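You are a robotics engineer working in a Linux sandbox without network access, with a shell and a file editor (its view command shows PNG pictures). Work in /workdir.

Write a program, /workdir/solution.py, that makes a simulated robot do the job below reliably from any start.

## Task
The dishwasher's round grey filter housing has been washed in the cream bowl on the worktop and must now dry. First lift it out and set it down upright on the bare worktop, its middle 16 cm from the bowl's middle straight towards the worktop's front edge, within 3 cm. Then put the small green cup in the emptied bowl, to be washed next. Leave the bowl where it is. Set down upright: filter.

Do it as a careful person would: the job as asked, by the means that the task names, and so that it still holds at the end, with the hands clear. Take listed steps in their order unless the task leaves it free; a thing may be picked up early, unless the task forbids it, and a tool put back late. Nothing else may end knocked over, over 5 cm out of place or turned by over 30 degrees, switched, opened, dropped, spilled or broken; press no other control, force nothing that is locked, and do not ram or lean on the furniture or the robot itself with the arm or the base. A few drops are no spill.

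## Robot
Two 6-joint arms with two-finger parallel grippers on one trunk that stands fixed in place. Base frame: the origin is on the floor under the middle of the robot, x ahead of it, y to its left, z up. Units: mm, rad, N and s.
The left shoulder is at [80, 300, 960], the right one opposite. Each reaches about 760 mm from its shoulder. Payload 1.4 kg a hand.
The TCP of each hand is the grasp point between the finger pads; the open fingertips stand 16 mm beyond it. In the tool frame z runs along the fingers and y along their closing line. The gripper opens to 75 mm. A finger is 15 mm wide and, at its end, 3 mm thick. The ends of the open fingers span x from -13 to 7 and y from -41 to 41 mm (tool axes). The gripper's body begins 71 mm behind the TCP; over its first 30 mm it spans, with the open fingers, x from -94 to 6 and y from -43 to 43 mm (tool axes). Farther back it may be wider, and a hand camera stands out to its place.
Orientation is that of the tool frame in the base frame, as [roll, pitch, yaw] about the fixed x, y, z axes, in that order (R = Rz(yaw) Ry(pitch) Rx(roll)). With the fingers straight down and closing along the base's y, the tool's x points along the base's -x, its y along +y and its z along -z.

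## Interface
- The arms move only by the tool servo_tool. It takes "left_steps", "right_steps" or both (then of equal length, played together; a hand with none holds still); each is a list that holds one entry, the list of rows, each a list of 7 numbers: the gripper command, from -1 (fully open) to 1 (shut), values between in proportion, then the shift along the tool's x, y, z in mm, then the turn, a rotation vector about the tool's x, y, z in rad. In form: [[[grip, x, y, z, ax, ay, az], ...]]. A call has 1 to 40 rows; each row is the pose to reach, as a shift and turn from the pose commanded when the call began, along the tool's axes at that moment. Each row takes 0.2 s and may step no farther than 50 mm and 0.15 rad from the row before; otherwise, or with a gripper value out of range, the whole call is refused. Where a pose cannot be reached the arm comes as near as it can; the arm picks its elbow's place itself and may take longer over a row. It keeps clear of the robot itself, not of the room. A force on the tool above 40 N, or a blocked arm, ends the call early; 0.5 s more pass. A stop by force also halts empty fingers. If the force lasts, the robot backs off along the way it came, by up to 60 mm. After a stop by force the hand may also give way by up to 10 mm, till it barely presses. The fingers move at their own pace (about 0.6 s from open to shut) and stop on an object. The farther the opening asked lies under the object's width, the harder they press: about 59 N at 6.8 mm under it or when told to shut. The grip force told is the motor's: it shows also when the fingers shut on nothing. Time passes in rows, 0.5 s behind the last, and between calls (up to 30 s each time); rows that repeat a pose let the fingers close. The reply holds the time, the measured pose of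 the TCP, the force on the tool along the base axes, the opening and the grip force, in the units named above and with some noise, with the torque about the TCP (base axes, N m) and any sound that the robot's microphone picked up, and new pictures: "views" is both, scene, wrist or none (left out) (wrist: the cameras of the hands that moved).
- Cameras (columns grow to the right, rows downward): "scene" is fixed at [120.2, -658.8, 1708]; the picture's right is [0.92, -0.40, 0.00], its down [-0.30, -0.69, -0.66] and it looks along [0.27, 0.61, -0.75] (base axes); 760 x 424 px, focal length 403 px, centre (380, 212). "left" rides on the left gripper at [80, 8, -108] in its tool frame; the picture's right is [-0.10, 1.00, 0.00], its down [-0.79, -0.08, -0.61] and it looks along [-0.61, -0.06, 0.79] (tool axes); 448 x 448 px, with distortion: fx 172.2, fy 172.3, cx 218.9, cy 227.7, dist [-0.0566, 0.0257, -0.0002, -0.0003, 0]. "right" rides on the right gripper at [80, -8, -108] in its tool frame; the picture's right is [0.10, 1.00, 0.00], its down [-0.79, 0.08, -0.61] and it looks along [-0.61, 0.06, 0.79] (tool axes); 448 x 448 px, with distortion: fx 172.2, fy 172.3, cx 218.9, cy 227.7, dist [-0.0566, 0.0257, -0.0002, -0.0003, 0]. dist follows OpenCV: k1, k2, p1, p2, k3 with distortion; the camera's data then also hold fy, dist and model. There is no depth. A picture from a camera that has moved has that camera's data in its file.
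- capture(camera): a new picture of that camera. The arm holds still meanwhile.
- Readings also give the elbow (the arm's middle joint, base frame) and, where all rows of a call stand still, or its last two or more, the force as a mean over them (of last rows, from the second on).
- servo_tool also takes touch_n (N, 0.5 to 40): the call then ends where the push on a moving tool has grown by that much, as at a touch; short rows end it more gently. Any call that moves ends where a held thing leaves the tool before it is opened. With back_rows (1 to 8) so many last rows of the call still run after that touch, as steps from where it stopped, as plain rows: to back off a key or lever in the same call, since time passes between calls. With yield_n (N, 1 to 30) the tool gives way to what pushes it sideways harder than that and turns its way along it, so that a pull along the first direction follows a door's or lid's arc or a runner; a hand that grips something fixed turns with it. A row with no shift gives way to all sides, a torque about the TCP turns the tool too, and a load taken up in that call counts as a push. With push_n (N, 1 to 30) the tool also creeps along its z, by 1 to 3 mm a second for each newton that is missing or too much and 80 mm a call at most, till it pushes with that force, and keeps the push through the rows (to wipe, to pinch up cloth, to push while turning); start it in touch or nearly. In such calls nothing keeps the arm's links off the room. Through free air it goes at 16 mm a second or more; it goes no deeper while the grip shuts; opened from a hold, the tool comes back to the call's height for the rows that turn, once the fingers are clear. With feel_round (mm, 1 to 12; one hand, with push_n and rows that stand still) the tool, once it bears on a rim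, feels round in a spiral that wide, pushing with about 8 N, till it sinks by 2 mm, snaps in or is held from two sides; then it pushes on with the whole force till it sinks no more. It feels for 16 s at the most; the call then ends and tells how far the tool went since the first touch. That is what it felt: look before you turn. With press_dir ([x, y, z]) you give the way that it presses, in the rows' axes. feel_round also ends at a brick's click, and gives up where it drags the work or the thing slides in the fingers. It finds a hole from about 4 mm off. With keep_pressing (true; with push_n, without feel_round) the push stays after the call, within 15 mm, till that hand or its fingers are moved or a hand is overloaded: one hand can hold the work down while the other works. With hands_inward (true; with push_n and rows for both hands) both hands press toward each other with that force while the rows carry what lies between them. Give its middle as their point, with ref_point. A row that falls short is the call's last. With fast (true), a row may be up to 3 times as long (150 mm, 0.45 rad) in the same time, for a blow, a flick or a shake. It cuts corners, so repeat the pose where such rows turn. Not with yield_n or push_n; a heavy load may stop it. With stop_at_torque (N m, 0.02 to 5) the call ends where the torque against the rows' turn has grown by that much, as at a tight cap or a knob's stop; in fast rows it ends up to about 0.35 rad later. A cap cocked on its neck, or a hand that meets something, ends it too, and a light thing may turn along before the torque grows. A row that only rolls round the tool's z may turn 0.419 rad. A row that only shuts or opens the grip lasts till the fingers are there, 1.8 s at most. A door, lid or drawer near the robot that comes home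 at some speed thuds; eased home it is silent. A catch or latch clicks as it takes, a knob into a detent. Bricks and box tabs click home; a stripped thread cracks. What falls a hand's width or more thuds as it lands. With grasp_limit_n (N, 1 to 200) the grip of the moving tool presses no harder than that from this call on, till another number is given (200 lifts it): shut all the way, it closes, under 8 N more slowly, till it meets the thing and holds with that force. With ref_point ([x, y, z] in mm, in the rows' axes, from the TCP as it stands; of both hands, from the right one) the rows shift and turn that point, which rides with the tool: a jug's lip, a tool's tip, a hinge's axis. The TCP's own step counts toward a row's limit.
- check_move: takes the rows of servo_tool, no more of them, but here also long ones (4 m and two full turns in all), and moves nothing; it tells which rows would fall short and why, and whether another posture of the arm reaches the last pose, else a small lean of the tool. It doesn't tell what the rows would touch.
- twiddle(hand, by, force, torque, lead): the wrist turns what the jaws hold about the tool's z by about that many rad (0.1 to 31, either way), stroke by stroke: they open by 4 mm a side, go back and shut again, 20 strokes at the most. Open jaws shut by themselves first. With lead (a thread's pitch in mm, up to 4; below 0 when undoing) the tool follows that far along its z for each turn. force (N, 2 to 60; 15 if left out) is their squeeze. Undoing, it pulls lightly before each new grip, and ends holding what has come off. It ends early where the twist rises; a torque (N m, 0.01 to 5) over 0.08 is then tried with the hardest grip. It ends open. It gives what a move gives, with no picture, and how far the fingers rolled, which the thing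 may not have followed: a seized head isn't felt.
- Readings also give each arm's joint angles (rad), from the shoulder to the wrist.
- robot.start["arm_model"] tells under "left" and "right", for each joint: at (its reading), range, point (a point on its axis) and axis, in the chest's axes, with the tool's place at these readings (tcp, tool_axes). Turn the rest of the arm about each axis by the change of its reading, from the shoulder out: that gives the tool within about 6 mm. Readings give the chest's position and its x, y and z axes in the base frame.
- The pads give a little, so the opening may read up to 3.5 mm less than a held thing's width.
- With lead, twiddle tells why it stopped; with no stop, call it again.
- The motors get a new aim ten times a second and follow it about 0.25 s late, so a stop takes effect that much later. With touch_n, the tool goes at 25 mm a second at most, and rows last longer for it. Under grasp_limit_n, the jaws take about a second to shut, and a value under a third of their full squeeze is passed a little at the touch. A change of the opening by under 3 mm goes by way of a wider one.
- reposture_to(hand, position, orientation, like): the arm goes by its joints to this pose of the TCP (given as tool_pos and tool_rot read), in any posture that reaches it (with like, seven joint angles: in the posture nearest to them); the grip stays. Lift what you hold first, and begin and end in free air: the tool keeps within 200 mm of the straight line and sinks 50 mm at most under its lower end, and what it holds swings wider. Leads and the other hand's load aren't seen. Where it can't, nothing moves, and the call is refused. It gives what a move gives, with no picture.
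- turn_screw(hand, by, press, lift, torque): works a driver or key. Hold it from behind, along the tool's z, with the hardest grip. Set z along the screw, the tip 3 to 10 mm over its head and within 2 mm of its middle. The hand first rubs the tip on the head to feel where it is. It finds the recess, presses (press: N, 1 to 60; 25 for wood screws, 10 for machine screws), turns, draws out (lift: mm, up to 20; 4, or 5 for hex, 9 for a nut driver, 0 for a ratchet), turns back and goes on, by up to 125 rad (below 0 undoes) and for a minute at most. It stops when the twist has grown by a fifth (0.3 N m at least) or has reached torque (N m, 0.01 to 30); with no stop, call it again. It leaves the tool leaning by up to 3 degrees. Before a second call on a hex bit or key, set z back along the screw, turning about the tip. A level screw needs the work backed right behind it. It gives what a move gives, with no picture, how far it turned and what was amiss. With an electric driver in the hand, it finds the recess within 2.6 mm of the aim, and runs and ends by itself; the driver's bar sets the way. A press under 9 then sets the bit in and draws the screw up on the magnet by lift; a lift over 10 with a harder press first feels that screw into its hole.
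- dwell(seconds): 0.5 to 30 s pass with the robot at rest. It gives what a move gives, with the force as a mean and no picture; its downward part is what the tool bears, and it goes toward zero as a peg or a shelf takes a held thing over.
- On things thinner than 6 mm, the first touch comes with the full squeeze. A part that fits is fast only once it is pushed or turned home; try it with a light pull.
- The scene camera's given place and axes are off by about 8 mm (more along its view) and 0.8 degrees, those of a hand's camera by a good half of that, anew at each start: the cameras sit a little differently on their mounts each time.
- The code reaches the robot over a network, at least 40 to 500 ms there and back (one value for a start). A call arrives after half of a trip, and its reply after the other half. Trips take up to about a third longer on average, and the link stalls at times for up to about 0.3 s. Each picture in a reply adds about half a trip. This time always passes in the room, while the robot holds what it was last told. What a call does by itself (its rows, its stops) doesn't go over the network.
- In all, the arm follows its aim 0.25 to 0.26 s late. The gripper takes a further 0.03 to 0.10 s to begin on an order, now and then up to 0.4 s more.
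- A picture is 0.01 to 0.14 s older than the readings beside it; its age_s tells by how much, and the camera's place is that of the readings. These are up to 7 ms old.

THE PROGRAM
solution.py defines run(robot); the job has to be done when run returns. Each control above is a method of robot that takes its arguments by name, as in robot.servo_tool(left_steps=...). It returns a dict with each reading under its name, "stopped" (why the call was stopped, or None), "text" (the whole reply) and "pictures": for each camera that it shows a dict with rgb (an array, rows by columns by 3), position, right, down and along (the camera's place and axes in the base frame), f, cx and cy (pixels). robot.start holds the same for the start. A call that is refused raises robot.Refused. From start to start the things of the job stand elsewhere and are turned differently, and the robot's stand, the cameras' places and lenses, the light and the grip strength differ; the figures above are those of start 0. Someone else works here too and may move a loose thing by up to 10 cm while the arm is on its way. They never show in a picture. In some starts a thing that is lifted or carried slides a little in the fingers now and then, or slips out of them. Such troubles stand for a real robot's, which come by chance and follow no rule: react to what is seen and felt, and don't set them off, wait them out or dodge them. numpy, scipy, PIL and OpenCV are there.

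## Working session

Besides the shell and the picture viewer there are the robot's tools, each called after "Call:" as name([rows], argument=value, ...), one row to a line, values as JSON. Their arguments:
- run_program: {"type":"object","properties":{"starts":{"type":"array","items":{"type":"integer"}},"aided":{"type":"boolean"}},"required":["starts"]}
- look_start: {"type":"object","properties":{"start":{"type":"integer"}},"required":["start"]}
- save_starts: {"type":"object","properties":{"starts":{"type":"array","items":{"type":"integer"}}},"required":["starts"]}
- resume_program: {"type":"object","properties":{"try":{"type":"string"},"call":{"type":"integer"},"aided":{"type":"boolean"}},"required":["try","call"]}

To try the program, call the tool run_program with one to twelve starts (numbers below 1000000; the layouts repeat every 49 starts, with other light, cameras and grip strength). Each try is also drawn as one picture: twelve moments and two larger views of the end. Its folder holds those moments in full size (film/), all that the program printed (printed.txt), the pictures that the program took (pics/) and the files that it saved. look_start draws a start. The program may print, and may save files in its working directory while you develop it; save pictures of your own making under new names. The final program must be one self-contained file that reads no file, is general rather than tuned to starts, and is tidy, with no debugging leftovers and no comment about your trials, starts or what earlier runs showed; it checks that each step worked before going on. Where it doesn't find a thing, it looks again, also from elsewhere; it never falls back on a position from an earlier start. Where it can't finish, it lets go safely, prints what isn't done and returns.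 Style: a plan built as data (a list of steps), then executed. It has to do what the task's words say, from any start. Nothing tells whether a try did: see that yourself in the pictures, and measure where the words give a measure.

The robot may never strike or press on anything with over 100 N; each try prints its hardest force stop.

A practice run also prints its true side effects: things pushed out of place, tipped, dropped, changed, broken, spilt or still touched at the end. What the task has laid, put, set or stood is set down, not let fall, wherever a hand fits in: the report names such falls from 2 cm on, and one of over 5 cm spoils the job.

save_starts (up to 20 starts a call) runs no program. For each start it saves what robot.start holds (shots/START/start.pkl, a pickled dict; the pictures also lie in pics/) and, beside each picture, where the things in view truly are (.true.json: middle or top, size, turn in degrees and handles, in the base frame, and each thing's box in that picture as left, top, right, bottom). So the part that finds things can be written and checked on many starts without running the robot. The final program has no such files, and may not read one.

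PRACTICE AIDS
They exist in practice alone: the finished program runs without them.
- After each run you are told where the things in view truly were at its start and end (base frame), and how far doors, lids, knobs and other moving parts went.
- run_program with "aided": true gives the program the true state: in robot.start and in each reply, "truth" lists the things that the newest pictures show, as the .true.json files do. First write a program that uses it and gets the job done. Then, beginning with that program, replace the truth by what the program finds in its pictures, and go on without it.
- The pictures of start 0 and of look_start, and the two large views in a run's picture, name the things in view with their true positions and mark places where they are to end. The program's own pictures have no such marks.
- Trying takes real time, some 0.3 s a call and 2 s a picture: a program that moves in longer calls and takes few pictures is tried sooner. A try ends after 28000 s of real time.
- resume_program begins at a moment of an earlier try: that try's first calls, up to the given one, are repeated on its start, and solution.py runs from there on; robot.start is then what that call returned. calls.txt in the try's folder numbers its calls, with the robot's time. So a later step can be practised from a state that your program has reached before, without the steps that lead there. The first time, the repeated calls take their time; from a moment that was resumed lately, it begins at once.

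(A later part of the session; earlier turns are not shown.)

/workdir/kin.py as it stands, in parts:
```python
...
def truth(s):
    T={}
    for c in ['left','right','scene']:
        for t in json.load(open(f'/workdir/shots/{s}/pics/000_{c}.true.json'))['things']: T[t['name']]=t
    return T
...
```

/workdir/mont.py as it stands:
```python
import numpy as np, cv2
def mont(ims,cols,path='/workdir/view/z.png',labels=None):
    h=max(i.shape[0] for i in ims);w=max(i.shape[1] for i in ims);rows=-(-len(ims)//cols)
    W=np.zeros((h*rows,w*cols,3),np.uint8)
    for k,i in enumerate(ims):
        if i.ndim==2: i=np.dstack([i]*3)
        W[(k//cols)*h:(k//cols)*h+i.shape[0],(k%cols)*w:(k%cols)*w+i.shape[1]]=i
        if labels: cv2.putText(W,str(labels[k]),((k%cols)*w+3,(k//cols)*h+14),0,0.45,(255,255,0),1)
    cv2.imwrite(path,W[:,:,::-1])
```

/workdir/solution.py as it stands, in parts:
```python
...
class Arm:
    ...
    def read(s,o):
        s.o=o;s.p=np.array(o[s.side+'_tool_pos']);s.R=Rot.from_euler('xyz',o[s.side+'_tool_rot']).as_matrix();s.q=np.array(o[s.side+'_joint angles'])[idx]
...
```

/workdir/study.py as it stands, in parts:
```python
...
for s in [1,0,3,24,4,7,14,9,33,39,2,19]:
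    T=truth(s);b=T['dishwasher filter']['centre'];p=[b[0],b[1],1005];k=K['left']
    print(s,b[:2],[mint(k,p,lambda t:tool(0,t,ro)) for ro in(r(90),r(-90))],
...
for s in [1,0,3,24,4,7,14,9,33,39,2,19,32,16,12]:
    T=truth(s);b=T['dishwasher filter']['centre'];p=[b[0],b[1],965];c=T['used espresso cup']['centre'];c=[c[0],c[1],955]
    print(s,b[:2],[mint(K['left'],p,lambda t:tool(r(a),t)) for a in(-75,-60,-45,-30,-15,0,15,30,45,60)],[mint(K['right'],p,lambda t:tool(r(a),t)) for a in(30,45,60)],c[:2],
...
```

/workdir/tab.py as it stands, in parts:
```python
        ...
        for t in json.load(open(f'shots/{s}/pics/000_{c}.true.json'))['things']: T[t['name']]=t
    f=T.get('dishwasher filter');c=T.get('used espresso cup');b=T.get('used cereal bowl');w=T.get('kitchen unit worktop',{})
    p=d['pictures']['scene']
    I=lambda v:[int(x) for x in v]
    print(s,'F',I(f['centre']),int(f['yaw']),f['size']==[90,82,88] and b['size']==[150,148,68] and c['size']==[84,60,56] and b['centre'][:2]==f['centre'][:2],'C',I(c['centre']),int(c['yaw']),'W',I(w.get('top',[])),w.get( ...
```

View /workdir/view/z.png

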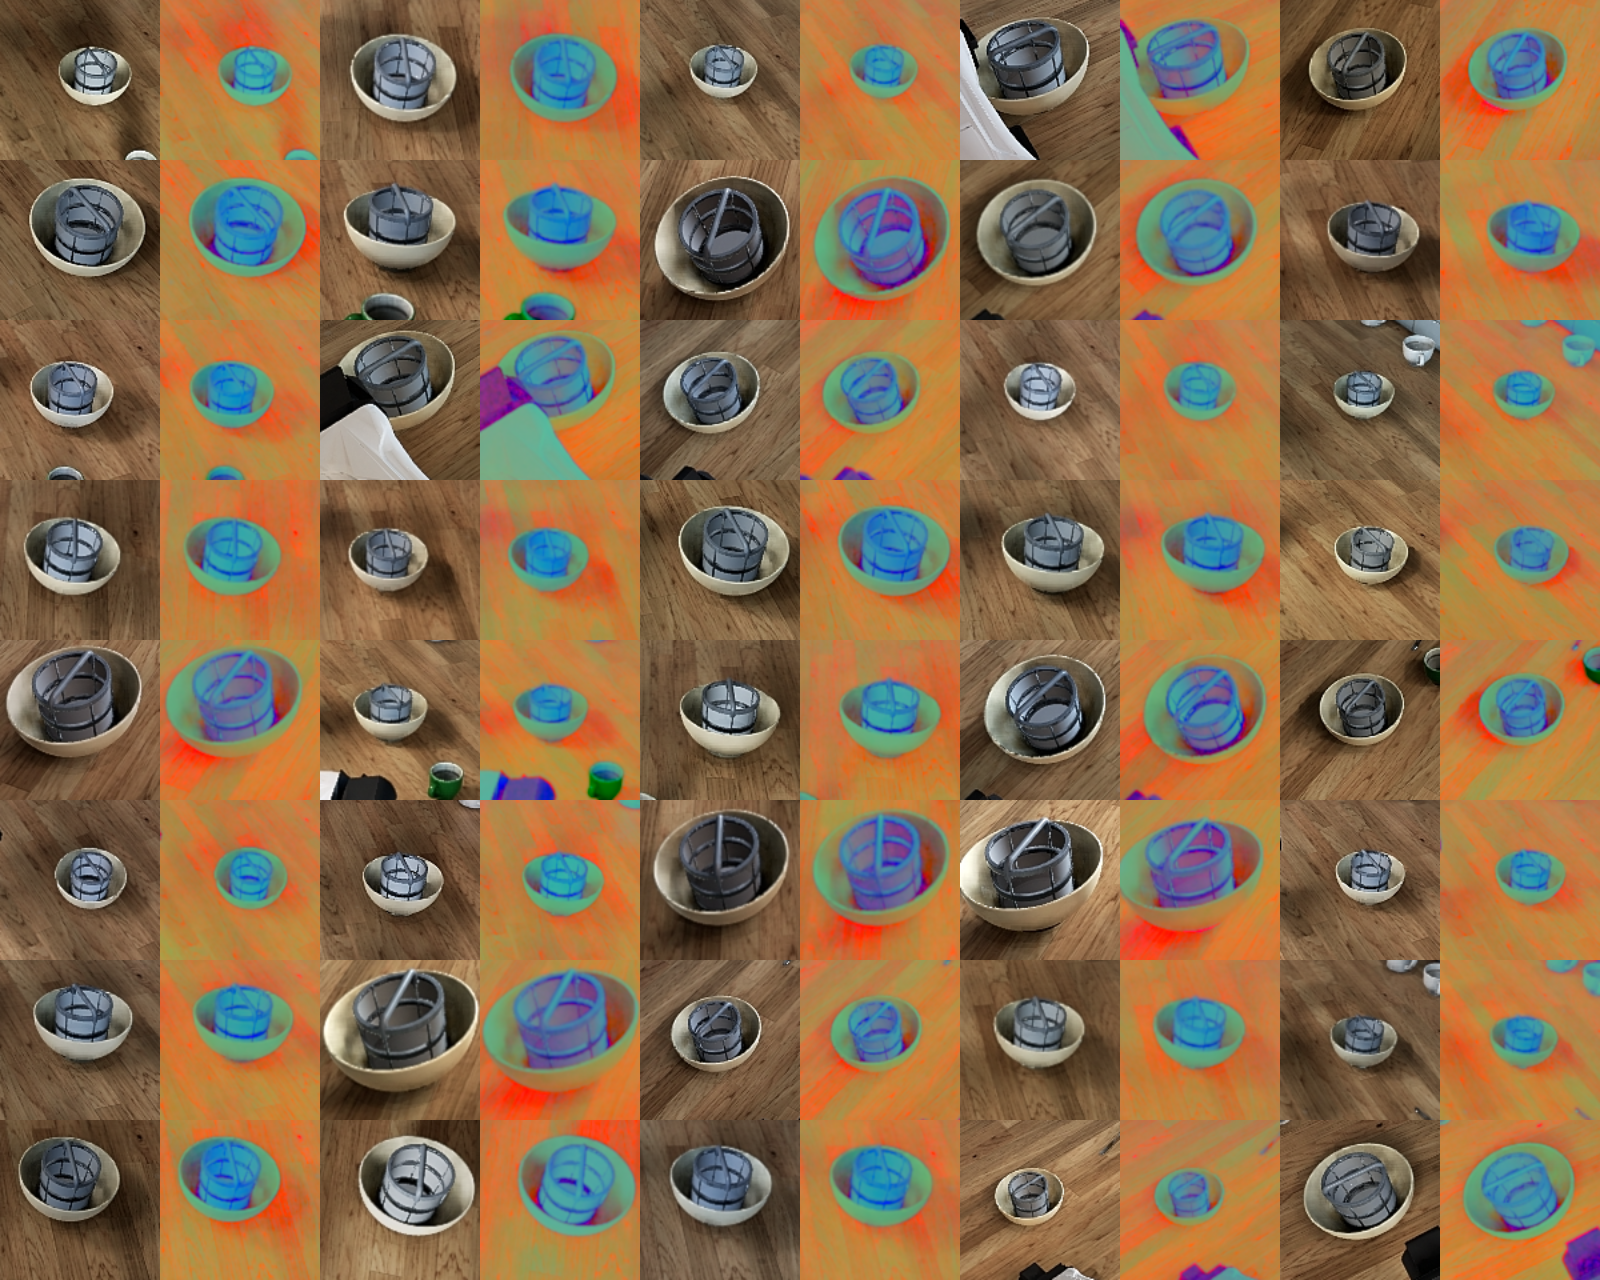

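```bash
mkdir -p /workdir/src; cd /workdir; cat > src/a_head.py <<'E'
"""Lift the dishwasher filter out of the bowl, stand it on the worktop, put the green cup in the bowl.

Things are found by fitting models of their shapes to the pictures: roughly in the scene camera,
then finely in the camera of the hand that takes them. All lengths are mm, all angles rad.
"""
import itertools
from dataclasses import dataclass, replace

import cv2
import numpy as np
from scipy.spatial.transform import Rotation

WORKTOP_Z = 910.0
UP = np.array([0.0, 0.0, 1.0])
X_AXIS, Y_AXIS = np.eye(3)[:2]
rad = np.radians


# ---------------------------------------------------------------- geometry

def turn(axis, angle):
    x, y, z = axis
    k = np.array([[0, -z, y], [z, 0, -x], [-y, x, 0]])
    return np.eye(3) + np.sin(angle) * k + (1 - np.cos(angle)) * k @ k


def from_rotvec(vector):
    return cv2.Rodrigues(np.asarray(vector, float))[0]


def to_rotvec(matrix):
    return cv2.Rodrigues(np.ascontiguousarray(matrix))[0].ravel()


def unit(vector):
    return vector / (np.linalg.norm(vector, axis=-1, keepdims=True) + 1e-12)


def wrap(angle, period=2 * np.pi):
    return (angle + period / 2) % period - period / 2


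def bearing(vector):
    return np.arctan2(vector[1], vector[0])


def level(angle):
    return np.array([np.cos(angle), np.sin(angle), 0.0])


def flat_distance(a, b):
    return float(np.hypot(a[0] - b[0], a[1] - b[1]))


def least_turn(a, b):
    """The smallest rotation that takes direction a to direction b."""
    normal = np.cross(a, b)
    return turn(unit(normal), np.arctan2(np.linalg.norm(normal), a @ b))


@dataclass(frozen=True)
class Pose:
    p: np.ndarray
    R: np.ndarray

    def __matmul__(self, other):
        return Pose(self.p + self.R @ other.p, self.R @ other.R)

    def inverse(self):
        return Pose(-self.R.T @ self.p, self.R.T)

    def apply(self, points):
        return np.asarray(points, float) @ self.R.T + self.p

    def shifted(self, shift):
        return Pose(self.p + shift, self.R)

    def spun(self, angle):
        return Pose(self.p, self.R @ turn(UP, angle))

    def towards(self, other, share):
        part = from_rotvec(share * to_rotvec(other.R @ self.R.T))
        return Pose(self.p + share * (other.p - self.p), part @ self.R)

    @property
    def yaw(self):
        return bearing(self.R[:, 0])

    @property
    def lean(self):
        return float(np.arccos(np.clip(self.R[2, 2], -1, 1)))


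def standing(x, y, z=WORKTOP_Z, yaw=0.0):
    return Pose(np.array([x, y, z], float), turn(UP, yaw))


E
cat > src/b_vision.py <<'E'
# ---------------------------------------------------------------- shapes

WOOD, CREAM, MESH, FRAME, GREEN, WHITE, DARK, OTHER = range(8)


def sheet(grid, colours):
    """Quads between the rings of a grid [ring, point, xyz], one colour for each band."""
    after = np.roll(grid, -1, axis=1)
    quads = np.stack([grid[:-1], after[:-1], after[1:], grid[1:]], axis=2)
    return quads.reshape(-1, 4, 3), np.repeat(colours, grid.shape[1])


def lathe(profile, sides=32):
    """A round body from (radius, height, colour of the next band), outside going up."""
    radius, height, colour = np.array(profile, float).T
    around = np.arange(sides) * 2 * np.pi / sides
    radius = radius[:, None] * (1 + (np.pi / sides) ** 2 / 3)
    grid = np.stack(np.broadcast_arrays(radius * np.cos(around), radius * np.sin(around), height[:, None]), -1)
    return sheet(grid, colour[:-1].astype(int))


def tube(path, thickness, width, colour, sides=8):
    """A handle along a path of (x, z) points."""
    path = np.array([[x, 0, z] for x, z in path], float)
    across = np.cross(Y_AXIS, unit(np.gradient(path, axis=0)))
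    around = np.arange(sides) * 2 * np.pi / sides
    grid = (path[:, None] + thickness / 2 * np.cos(around)[:, None] * across[:, None]
            + width / 2 * np.sin(around)[:, None] * Y_AXIS)
    return sheet(grid, [colour] * (len(path) - 1))


class Shape:
    """A thing's surface. Its origin is under its middle, its x axis points along its handle."""

    def __init__(self, name, height, radius, body, handle=None, period=2 * np.pi):
        parts = [body] + ([handle] if handle else [])
        self.name, self.height, self.radius, self.period = name, height, radius, period
        self.quads = np.concatenate([quads for quads, _ in parts])
        self.colours = np.concatenate([colours for _, colours in parts])
        self.on_handle = np.arange(len(self.quads)) >= len(body[0])
        self.centres = self.quads.mean(1)
        self.normals = unit(np.cross(self.quads[:, 2] - self.quads[:, 0], self.quads[:, 3] - self.quads[:, 1]))
        self.middle = UP * height / 2


def make_shapes(b=(30, 45, 58, 68.5, 73), f=(39.5, 7, 34, 41, 69, 77, 36, 84, 8, 37), c=(17, 23.5, 28.3, 29.5, 28, 51, 37, 14)):
    bowl = Shape("bowl", 68, 75, lathe([
        (0, 0, CREAM), (b[0], 0, CREAM), (b[1], 9, CREAM), (b[2], 22, CREAM), (b[3], 40, CREAM), (b[4], 55, CREAM),
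        (74.5, 67, CREAM), (72, 68, CREAM), (69, 54, CREAM), (64, 40, CREAM), (54, 24, CREAM), (40, 13, CREAM),
        (22, 7, CREAM), (0, 6, CREAM)], 40))
    filt = Shape("filter", 88, 41, lathe([
        (0, 0, MESH), (20, 0, MESH), (37, 0, FRAME), (41, 0, FRAME), (41, f[1], FRAME), (f[0], f[1], MESH),
        (f[0], 20, MESH), (f[0], f[2], FRAME), (41, f[2], FRAME), (41, f[3], FRAME), (f[0], f[3], MESH),
        (f[0], 55, MESH), (f[0], f[4], FRAME), (41, f[4], FRAME), (41, f[5], FRAME), (f[6], f[5], FRAME),
        (f[6], f[4], MESH), (38, 55, MESH), (38, f[3], FRAME), (f[6], f[3], FRAME), (f[6], f[2], MESH),
        (38, 20, MESH), (38, f[1], FRAME), (35, 2, MESH), (18, 2, MESH), (0, 2, MESH)]),
        tube([(-f[9] - 1, 76), (-f[9], f[7] - 2), *[(x, f[7]) for x in np.linspace(-33, 33, 7)],
              (f[9], f[7] - 2), (f[9] + 1, 76)], f[8], f[8], FRAME), np.pi)
    cup = Shape("cup", 56, 30, lathe([
        (0, 0, GREEN), (c[0], 0, GREEN), (c[1], 13, GREEN), (c[2], c[4], GREEN), (c[3], 42, GREEN), (30, 54.5, WHITE),
        (28.5, 56, WHITE), (26.5, 42, WHITE), (25, 28, WHITE), (15, 6, WHITE), (0, 5, WHITE)], 28),
        tube([(27 + (c[5] - 27) * np.cos(a), c[6] + c[7] * np.sin(a)) for a in np.linspace(-1.6, 1.5, 10)], 5.5, 10, GREEN))
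    return bowl, filt, cup


BOWL, FILTER, CUP = make_shapes()


# ---------------------------------------------------------------- pictures

# Each colour as (share, mean, spread) of log(R/G), log(B/G) and log(G), all less those of the wood.
COLOUR_MODELS = {
    WOOD: [(1.0, (0.0, 0.0, 0.0), (0.05, 0.09, 0.45))],
    CREAM: [(0.3, (-0.18, 0.12, 0.2), (0.055, 0.09, 0.6))],
    MESH: [(0.2, (-0.29, 0.44, 0.2), (0.06, 0.09, 0.45))],
    FRAME: [(0.2, (-0.35, 0.48, -0.5), (0.07, 0.09, 0.45))],
    GREEN: [(0.5, (-1.15, -0.6, -0.4), (0.4, 0.5, 0.7))],
    WHITE: [(0.1, (-0.23, 0.30, 0.3), (0.05, 0.07, 0.6))],
    DARK: [(0.3, (-0.24, 0.33, -1.9), (0.12, 0.15, 0.45))],
    OTHER: [(0.1, (0.0, 0.2, 0.0), (0.6, 0.7, 1.0))],
}


class View:
    """A picture freed of distortion, with its camera and each pixel's likelihood of each colour."""

    def __init__(self, picture, offset=np.zeros(3)):
        self.K = np.array([[picture["f"], 0, picture["cx"]], [0, picture.get("fy", picture["f"]), picture["cy"]],
                           [0, 0, 1]])
        axes = Rotation.from_matrix(np.array([picture[k] for k in ("right", "down", "along")]).T).as_matrix()
        self.camera = Pose(np.array(picture["position"]) + axes @ offset, axes)
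        rgb = np.ascontiguousarray(picture["rgb"])
        if picture.get("dist") is not None:
            rgb = cv2.undistort(rgb, self.K, np.array(picture["dist"], float))
        self.rgb = rgb.astype(np.float32)
        self.size = np.array(rgb.shape[1::-1])
        self.colour = self._classify()

    def project(self, points):
        local = (np.asarray(points, float) - self.camera.p) @ self.camera.R
        pixels = local[..., :2] / np.maximum(local[..., 2:], 1.0) * self.K.diagonal()[:2] + self.K[:2, 2]
        return pixels, local[..., 2]

    def shows(self, points, margin=0):
        pixels, depth = self.project(points)
        return (depth > 30) & np.all((pixels >= margin) & (pixels <= self.size - 1 - margin), axis=-1)

    def ray(self, pixels):
        plane = (np.asarray(pixels, float) - self.K[:2, 2]) / self.K.diagonal()[:2]
        return np.concatenate([plane, np.ones_like(plane[..., :1])], -1) @ self.camera.R.T

    def at_height(self, pixel, z):
        ray = self.ray(pixel)
        return self.camera.p + ray * (z - self.camera.p[2]) / min(ray[2], -1e-3)

    def _classify(self):
        log = np.log(cv2.GaussianBlur(self.rgb, (0, 0), 0.6) + 6)
        features = np.dstack([log[..., 0] - log[..., 1], log[..., 2] - log[..., 1], log[..., 1]])
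        worktop = np.array(list(itertools.product(range(400, 900, 10), range(-400, 600, 10), [WORKTOP_Z])))
        pixels = np.unique(self.project(worktop[self.shows(worktop)])[0].astype(int), axis=0)
        samples = features[pixels[:, 1], pixels[:, 0]]
        samples = samples[(samples[:, 0] > 0.11) & (samples[:, 1] < -0.12)]
        features -= np.median(samples, axis=0) if len(samples) > 50 else (0.25, -0.35, 4.6)
        self.features = features
        likely = np.zeros(features.shape[:2] + (len(COLOUR_MODELS),), np.float32)
        for colour, models in COLOUR_MODELS.items():
            for share, mean, spread in models:
                gap = (((features - np.float32(mean)) / np.float32(spread)) ** 2).sum(-1)
                likely[..., colour] += share / np.prod(spread) * (1 + gap / 12) ** -7.5
        return likely / likely.sum(-1, keepdims=True)


def sample(image, pixels):
    """Values of an image of up to four channels at real-valued places [n, m, 2]."""
    return cv2.remap(image, pixels.astype(np.float32), None, cv2.INTER_LINEAR, borderMode=cv2.BORDER_REPLICATE)


# How far a pixel of each colour (columns) speaks for a surface of each colour (rows; WOOD is the background).
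EVIDENCE = np.float32([
    [1.0, 0.0, 0.0, 0.0, 0.0, 0.3, 0.0, 0.5],
    [0.0, 1.0, 0.0, 0.0, 0.0, 0.4, 0.0, 0.0],
    [0.0, 0.0, 1.0, 0.8, 0.0, 0.4, 0.0, 0.0],
    [0.0, 0.0, 0.8, 1.0, 0.0, 0.3, 0.3, 0.0],
    [0.0, 0.0, 0.0, 0.0, 1.0, 0.0, 0.0, 0.0],
    [0.0, 0.6, 0.7, 0.6, 0.0, 1.0, 0.4, 0.0],
])


class Drawing:
    """The first of some (shape, pose) things as a view would show it, the others hiding what they do."""

    def __init__(self, view, things, scale=1, margin=3):
        self.view, self.scale = view, scale
        corners, ranges, colours, own, on_handle = [], [], [], [], []
        for number, (shape, pose) in enumerate(things):
            sight = pose.apply(shape.centres) - view.camera.p
            pixels, depth = view.project(pose.apply(shape.quads))
            facing = (((shape.normals @ pose.R.T) * sight).sum(1) < 0) & (depth.min(1) > 15)
            corners.append(pixels[facing])
            ranges.append(np.linalg.norm(sight[facing], axis=1))
            colours.append(shape.colours[facing])
            own.append(np.full(facing.sum(), number == 0))
            on_handle.append(shape.on_handle[facing] & (number == 0))
        outline = corners[0].reshape(-1, 2) if len(corners[0]) else np.zeros((1, 2))
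        self.low = np.clip(np.floor(outline.min(0)) - margin, 0, view.size - 2).astype(int)
        self.high = np.clip(np.ceil(outline.max(0)) + margin + 1, self.low + 2, view.size).astype(int)
        order = np.argsort(-np.concatenate(ranges))
        self.range, self.colour, self.own, self.on_handle = (
            np.concatenate([[blank], np.concatenate(column)[order]])
            for blank, column in ((0.0, ranges), (WOOD, colours), (False, own), (False, on_handle)))
        corners = np.clip((np.concatenate(corners)[order] - self.low) * scale, -2000, 4000)
        self.quad = np.zeros(((self.high - self.low) * scale)[::-1], np.uint16)
        for number, quad in enumerate(np.round(corners * 16).astype(np.int32), 1):
            cv2.fillConvexPoly(self.quad, quad, number, cv2.LINE_8, 4)

    def agreement(self):
        """For each of the thing's pixels, how much more it looks like the thing than like wood."""
        seen = self.view.colour[self.low[1]:self.high[1], self.low[0]:self.high[0]]
        mask = self.own[self.quad]
        return (seen[mask] * (EVIDENCE[self.colour[self.quad[mask]]] - EVIDENCE[WOOD])).sum(1)

    def edges(self, spacing=3):
        """Points on the thing's own colour borders: pixel, outward normal, quads inside and outside."""
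        colours = np.where(self.own, self.colour, -1)[self.quad]
        found = [np.zeros((0, 4))]
        for colour in np.unique(self.colour[self.own]):
            contours, _ = cv2.findContours((colours == colour).astype(np.uint8), cv2.RETR_LIST, cv2.CHAIN_APPROX_NONE)
            for contour in (c[:, 0].astype(float) for c in contours if len(c) > 12 * self.scale):
                along = unit(np.roll(contour, -2 * self.scale, 0) - np.roll(contour, 2 * self.scale, 0))
                found.append(np.c_[contour, -along[:, 1], along[:, 0]][::spacing * self.scale])
        at, normal = np.hsplit(np.concatenate(found), 2)
        beyond = np.clip(np.round(at + 1.6 * normal), 0, np.array(self.quad.shape[::-1]) - 1).astype(int)
        inner, outer = self.quad[at[:, 1].astype(int), at[:, 0].astype(int)], self.quad[beyond[:, 1], beyond[:, 0]]
        keep = (self.colour[inner] != self.colour[outer]) & (inner > outer)
        return at[keep] / self.scale + self.low, normal[keep], inner[keep], outer[keep]


def colour_borders(view, lines, steps, inside, outside):
    """Where along each line the inside's colour gives way to the outside's, and how clearly."""
    seen = np.dstack([sample(view.colour[..., k:k + 4], lines) for k in (0, 4)])
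    lead = np.einsum("nmk,nk->nm", seen, EVIDENCE[inside] - EVIDENCE[outside])
    span = max(3, len(steps) // 4)
    total = np.cumsum(np.pad(lead, ((0, 0), (span + 1, span)), mode="edge"), axis=1)
    before = (total[:, span:-span - 1] - total[:, :-2 * span - 1]) / span
    after = (total[:, 2 * span + 1:] - total[:, span + 1:-span]) / span
    best = np.argmax((before - after) * (1 - 0.3 * (steps / steps[-1]) ** 2), axis=1)
    rows = np.arange(len(best))
    return steps[best], np.clip(2 * np.minimum(before[rows, best], -after[rows, best]), 0, 1)


def sharp_borders(view, lines, steps):
    """Where along each line the picture changes fastest, and how clearly."""
    seen = sample(view.rgb, lines)
    change = np.linalg.norm(seen[:, 4:] - seen[:, :-4], axis=2) / np.sqrt(seen.mean((1, 2)) + 20)[:, None]
    steps = steps[2:-2]
    best = np.argmax(change * (1 - 0.5 * (steps / steps[-1]) ** 2), axis=1).clip(1, len(steps) - 2)
    left, peak, right = (change[np.arange(len(best)), best + k] for k in (-1, 0, 1))
    fraction = np.clip((right - left) / (2 * np.maximum(2 * peak - left - right, 1e-6)), -0.5, 0.5)
    clear = np.clip(peak / 3, 0, 1) * (peak >= np.maximum(left, right))
    return steps[best] + fraction * (steps[1] - steps[0]), clear


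def align(view, shape, pose, others, prior, slack, reaches):
    """Move a pose till its drawing's borders lie on the picture's.

    slack is how far the thing may be from prior: (sideways, in height, in lean).
    A reach is how many pixels a round searches; the short ones go by sharpness instead of colour.
    """
    stiffness = np.diag(1 / np.array([slack[0], slack[0], slack[1], slack[2], slack[2], 1e-3]) ** 2)
    for reach in reaches:
        drawing = Drawing(view, [(shape, pose)] + others, scale=1 if reach > 6 else 3)
        at, normal, inner, outer = drawing.edges()
        if len(at) < 12:
            break
        steps = np.arange(-reach, reach + 0.1, 0.5)
        lines = at[:, None] + steps[:, None] * normal[:, None]
        if reach > 3:
            offset, weight = colour_borders(view, lines, steps, drawing.colour[inner], drawing.colour[outer])
        else:
            offset, weight = sharp_borders(view, lines, steps)
            behind = sample(view.colour[..., DARK], lines[:, [0, -1]]).max(1)
            weight = weight * (behind < 0.5)
        middle = pose.apply(shape.middle)
        points = view.camera.p + unit(view.ray(at)) * drawing.range[inner, None]
        moves = [np.broadcast_to(axis, points.shape) for axis in np.eye(3)]
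        moves += [np.cross(axis, points - middle) for axis in np.eye(3)]
        slope = np.stack([((view.project(points + 1e-3 * move)[0] - at) * normal).sum(1) / 1e-3 for move in moves], 1)
        drift = np.r_[middle - prior.apply(shape.middle), to_rotvec(least_turn(prior.R[:, 2], pose.R[:, 2]))[:2], 0]
        noise, step = max(0.6, reach / 4), np.zeros(6)
        for softness in (3, 2, 1, 1):
            trust = weight / (1 + ((offset - slope @ step) / (softness * noise)) ** 2) / (2.5 * noise) ** 2
            step = np.linalg.solve(slope.T * trust @ slope + stiffness, slope.T * trust @ offset - stiffness @ drift)
        rotation = from_rotvec(step[3:]) @ pose.R
        pose = Pose(middle + step[:3] - rotation @ shape.middle, rotation)
    return pose


def slide(view, shape, pose, others, reach):
    """Shift a pose across the picture, by up to reach pixels, to where its colours fit best."""
    drawing = Drawing(view, [(shape, pose)] + others, margin=6)
    own = drawing.own[drawing.quad]
    colours = drawing.colour[drawing.quad]
    around = cv2.dilate(own.astype(np.uint8), np.ones((11, 11))).astype(bool) & (drawing.quad == 0)
    padded = np.pad(view.colour, ((reach, reach), (reach, reach), (0, 0)))
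    window = padded[drawing.low[1]:drawing.high[1] + 2 * reach, drawing.low[0]:drawing.high[0] + 2 * reach]
    fit = np.zeros((2 * reach + 1, 2 * reach + 1))
    for colour in np.unique(colours[own]):
        weights = np.float32(own & (colours == colour)) - 0.5 * around * np.mean(colours[own] == colour)
        fit += cv2.matchTemplate(window @ (EVIDENCE[colour] - EVIDENCE[WOOD]), np.float32(weights), cv2.TM_CCORR)
    row, column = np.unravel_index(np.argmax(fit), fit.shape)
    middle = pose.apply(shape.middle)
    pixel, _ = view.project(middle)
    sight = unit(view.ray(pixel + (column - reach, row - reach)))
    return pose.shifted(view.camera.p + sight * np.linalg.norm(middle - view.camera.p) - middle)


def handle_fit(view, shape, pose, others):
    """How well the picture shows a handle where this pose has it."""
    if shape is CUP:
        return Drawing(view, [(shape, pose)] + others).agreement().sum()
    along = np.linspace(-26, 26, 14)
    bar = view.project(pose.apply(np.c_[along, 0 * along, 0 * along + BAR_HEIGHT]))[0]
    direction = unit(bar[-1] - bar[0])
    half = BAR_RADIUS * view.K[0, 0] / view.project(pose.apply(UP * BAR_HEIGHT))[1]
    across = np.array([-half - 1.2, -0.6 * half, 0.6 * half, half + 1.2])[:, None] * (-direction[1], direction[0])
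    seen = np.log(sample(view.rgb, bar[:, None] + across) + 10)
    return sum(np.median(np.linalg.norm(seen[:, a] - seen[:, b], axis=1)) for a, b in ((0, 1), (3, 2)))


def spin_to_handle(view, shape, pose, others, within=np.pi):
    """Turn a pose about its own axis till its handle lies on the picture's."""
    angles = np.arange(-1, 1, 1 / 24) * min(within, shape.period / 2)
    fits = np.array([handle_fit(view, shape, pose.spun(angle), others) for angle in angles])
    good = np.clip(fits - fits.max() + 0.15 * np.ptp(fits) + 1e-9, 0, None)
    gaps = wrap(angles - angles[np.argmax(fits)], shape.period)
    good[np.abs(gaps) > shape.period / 8] = 0
    return pose.spun(angles[np.argmax(fits)] + np.average(gaps, weights=good))


BAR_HEIGHT, BAR_RADIUS = 84.0, 4.0
E
cat > dev.py <<'E'
import pickle, json, glob, time
for f in ('a_head','b_vision'): exec(open(f'/workdir/src/{f}.py').read())
from mont import mont
from kin import truth, start
np.set_printoptions(precision=1,suppress=True,linewidth=200)
def overlay(view,things,size=260,pad=12,zoomto=0):
    d=Drawing(view,[things[zoomto]],margin=pad); c=(d.low+d.high)//2; h=int(max(d.high-d.low))//2+1
    k=size/(2*h)
    M=np.array([[k,0,-(c[0]-h)*k],[0,k,-(c[1]-h)*k]])
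    im=cv2.warpAffine((255*(view.rgb/255)**0.75).astype(np.uint8),M,(size,size),flags=cv2.INTER_CUBIC)
    for i,t in enumerate(things):
        d=Drawing(view,[t]+things[:i]+things[i+1:],scale=3)
        at=d.edges(1)[0]
        for x,y in np.round((at-(c-h))*k).astype(int):
            if 0<=x<size and 0<=y<size: im[y,x]=[(255,0,0),(255,255,0),(255,0,255)][[BOWL.name,FILTER.name,CUP.name].index(t[0].name)]
    return im
def true_poses(T):
    out={}
    for n,sh in (('used cereal bowl',BOWL),('dishwasher filter',FILTER),('used espresso cup',CUP)):
        if n in T:
            t=T[n]; out[sh.name]=standing(*t['centre'][:2],t['centre'][2]-sh.height/2,rad(t['yaw']))
    return out
E
cat > t1.py <<'E'
from dev import *
ims=[];lab=[]
for s in (29,4,0,33):
    P=true_poses(truth(s))
    for side,tag,p,R,q,o in pickle.load(open(f'runs/005_start{s}/log.pkl','rb')):
        if side not in o.get('pictures',{}) or not tag.endswith((',60','80',',50')): continue
        t0=time.time();v=View(o['pictures'][side]);sl=(40,30,rad(5))
        if 'bowl' in tag:
            b=slide(v,BOWL,P['bowl'],[(FILTER,P['filter'])],60)
            f=P['filter'].shifted(b.p-P['bowl'].p)
            for reaches in ((12,12,8),(6,4),(3,3,3)):
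                f=align(v,FILTER,f,[(BOWL,b)],P['filter'],sl,reaches)
                b=align(v,BOWL,b,[(FILTER,f)],P['bowl'],sl,reaches)
            f=spin_to_handle(v,FILTER,f,[])
            th=[(BOWL,b),(FILTER,f)]
            print(s,tag,'b',b.p-P['bowl'].p,np.degrees(to_rotvec(least_turn(UP,b.R[:,2])))[:2],'f',(b.inverse()@f).p,np.degrees(to_rotvec(least_turn(UP,f.R[:,2])))[:2],round(np.degrees(f.yaw)),round(time.time()-t0,2))
        else:
            c=slide(v,CUP,P['cup'],[],60)
            c=align(v,CUP,c,[],P['cup'],sl,(12,12,8,6,4));c=spin_to_handle(v,CUP,c,[]);c=align(v,CUP,c,[],P['cup'],sl,(4,3,3,3))
            th=[(CUP,c)]
            print(s,tag,'c',c.p-P['cup'].p,np.degrees(to_rotvec(least_turn(UP,c.R[:,2])))[:2],round(np.degrees(wrap(c.yaw-P['cup'].yaw))),round(time.time()-t0,2))
        ims.append(overlay(v,th,320));lab.append(f'{s} {tag}')
mont(ims[:20],5,labels=lab)
E
python3 t1.py
```

```text
29 bowl55,-90,0,60 b [ 1.6 -1.2 28.6] [-1.6 -2.5] f [-5.5 -0.2 12.9] [ 3.4 -0.5] -37 0.5
29 bowl50,-90,0,60 b [ 4.3  2.6 24.2] [ 0.1 -4.3] f [-0.5  1.9 11.1] [-0.  -4.8] -88 0.42
29 bowl55,0,-30,60 b [ 0.1 -1.  26.7] [ 2.2 -1.3] f [ 0.9 -0.4 11.5] [-0.5 -2.2] -92 0.4
29 bowl55,0,20,60 b [-1.  -9.7 26.1] [-0.4  0.5] f [ 3.9 -3.8  9.6] [-2.1 -1.8] -78 0.41
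29 cup80 c [-16.  -22.7  34.4] [-1.7  1.5] -2 0.34
29 cup25,0,50 c [ 1.7 -6.4  8. ] [-1.   2.7] -14 0.34
29 cup25,50,50 c [ 0.8 -2.9  6.8] [-2.  -1.3] 18 0.34
29 cup45,-30,50 c [ -4.7 -10.1  14.3] [-0.3  1.9] -15 0.34
4 bowl55,-90,0,60 b [ -3.   -2.3 -11.2] [-2.   2.7] f [-2.1  5.1 10.9] [-1.5 -0. ] -86 0.42
4 bowl50,-90,0,60 b [-9.3 -6.2 -5.5] [-3.2  4.4] f [-0.4  3.9 14.1] [-2.7  0.1] -91 0.41
4 bowl55,0,-30,60 b [-10.2  -3.   -6.9] [-2.9  3.5] f [2.5 8.  9. ] [-1.9  1.5] -84 0.41
4 cup80 c [-16.   21.8  -3.4] [1.8 6.7] -40 0.34
4 cup25,0,50 c [-18.1  -0.9  -3.1] [-0.5  4.5] 16 0.35
4 cup25,50,50 c [-9.4  2.4 -0.4] [-2.   1.1] -3 0.34
4 cup45,-30,50 c [-20.9  -2.4  -8.3] [-0.3  7. ] 13 0.35
0 bowl55,-90,0,60 b [ 1.5  6.4 13.5] [ 1.3 -1.9] f [-4.2  4.4 11.8] [ 4.6 -4.5] -86 0.41
0 bowl50,-90,0,60 b [7.1 4.7 6.7] [ 2.9 -3.6] f [-1.4 -2.4 16.5] [ 3.  -2.2] -109 0.41
0 bowl55,0,-30,60 b [23.7 -9.6 44.3] [2.8 7.9] f [-12.   -8.3 -18. ] [ 5.5 -0.9] -75 0.39
0 cup80 c [ 5.7  4.5 23.6] [ 1.8 -1.8] -142 0.33
0 cup25,0,50 c [-8.8 11.9  2.3] [-2.6  4.5] -3 0.34
0 cup45,-30,50 c [-7.4 11.5 -1.7] [1.1 3.1] 2 0.35
33 bowl55,-90,0,60 b [ 9.5  6.  12.1] [-0.9 -2.1] f [-5.9  2.3 11.7] [ 4.5 -1.7] -105 0.4
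33 bowl50,-90,0,60 b [12.   4.3  5.2] [ 0.3 -2.4] f [-1.   3.6 13. ] [ 0.8 -5.6] -88 0.4
33 cup80 c [ 13.3 -11.6  24.1] [-0.3 -0.8] -6 0.32
33 cup25,0,50 c [2.6 5.1 1.2] [-0.2  4.6] -3 0.33
33 cup45,-30,50 c [ 5.5  4.3 -0.9] [0.6 1.5] -4 0.34
```

View /workdir/view/z.png

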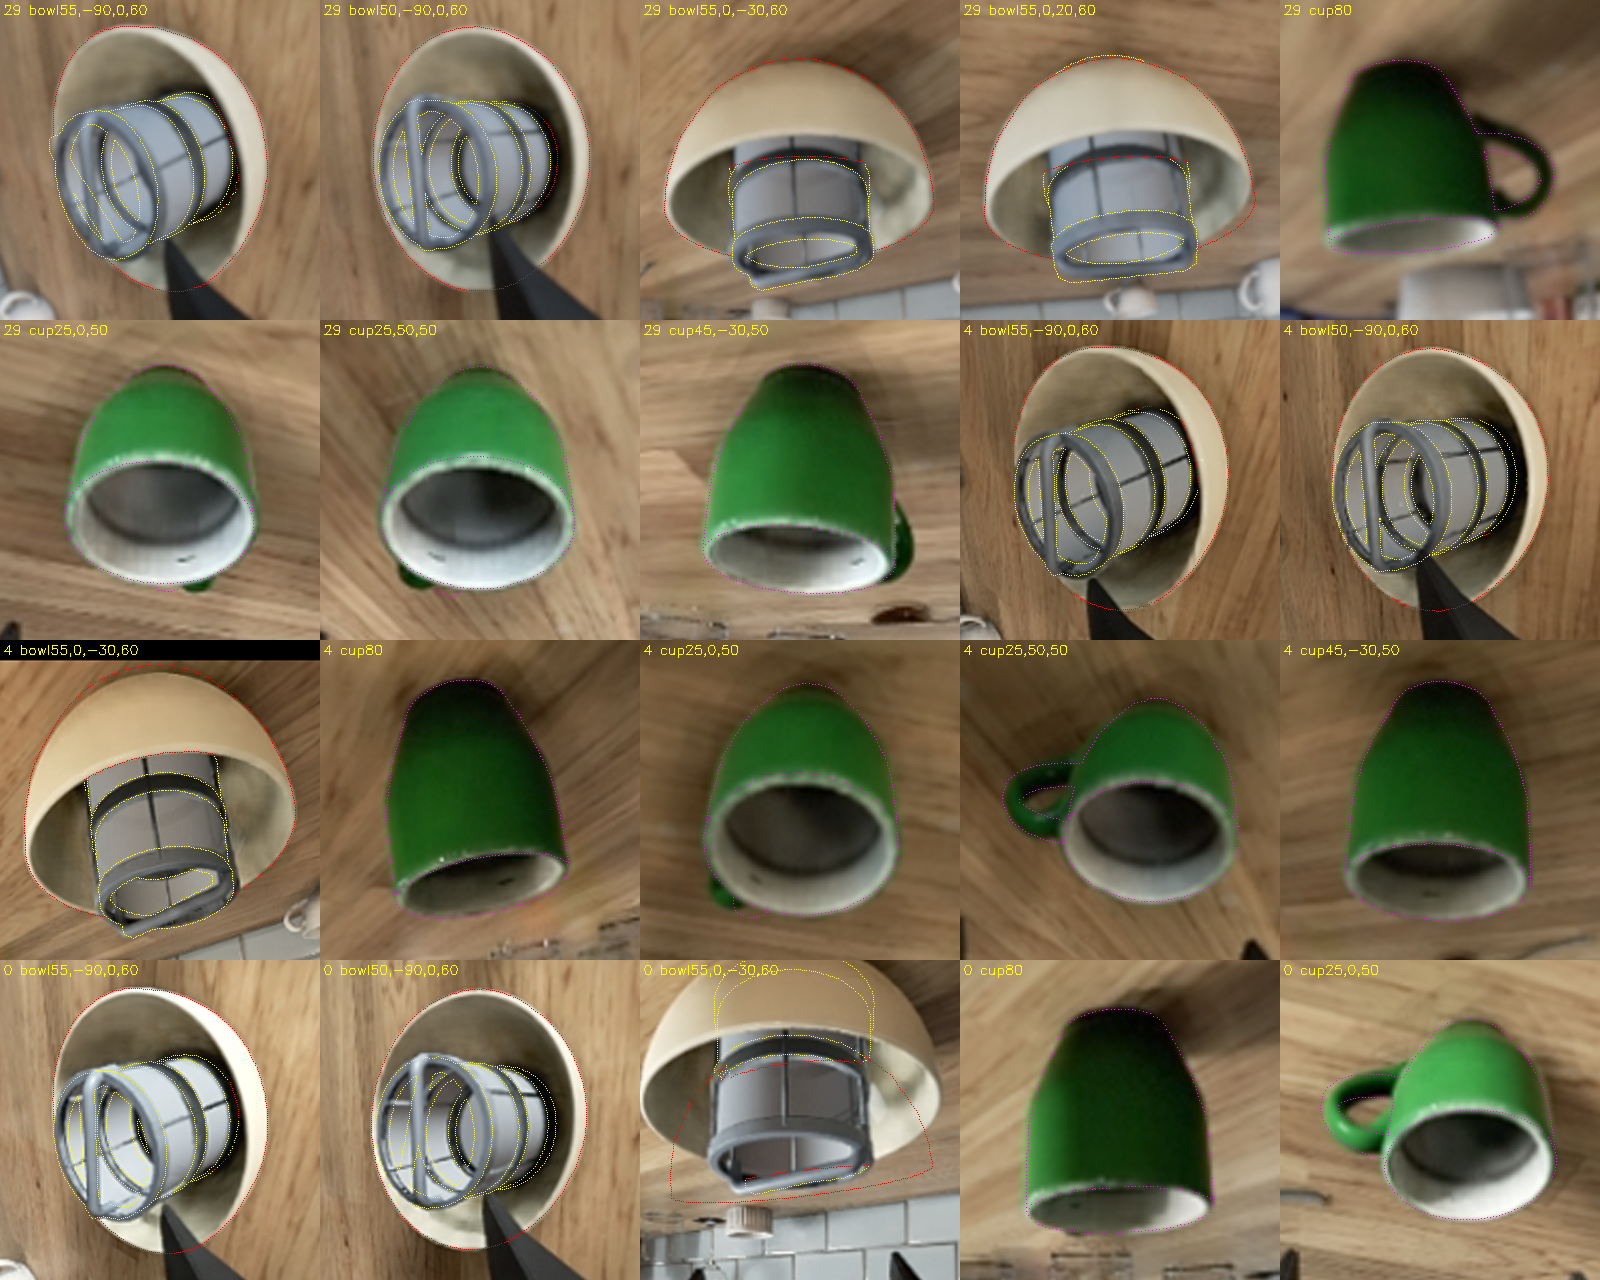

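```bash
cd /workdir; python3 - <<'E'
import pickle,cv2,numpy as np
from mont import mont
ims=[]
for tag,p,R,o in pickle.load(open('runs/004_start33/log.pkl','rb')):
    if tag in('carry','close','back'):
        im=o['pictures']['left']['rgb'][90:270,120:300]; im=(255*(im/255.)**0.7).astype(np.uint8)
        ims.append(cv2.resize(im,(520,520),interpolation=cv2.INTER_CUBIC))
mont(ims,3)
E
```

```text
(no output)
```

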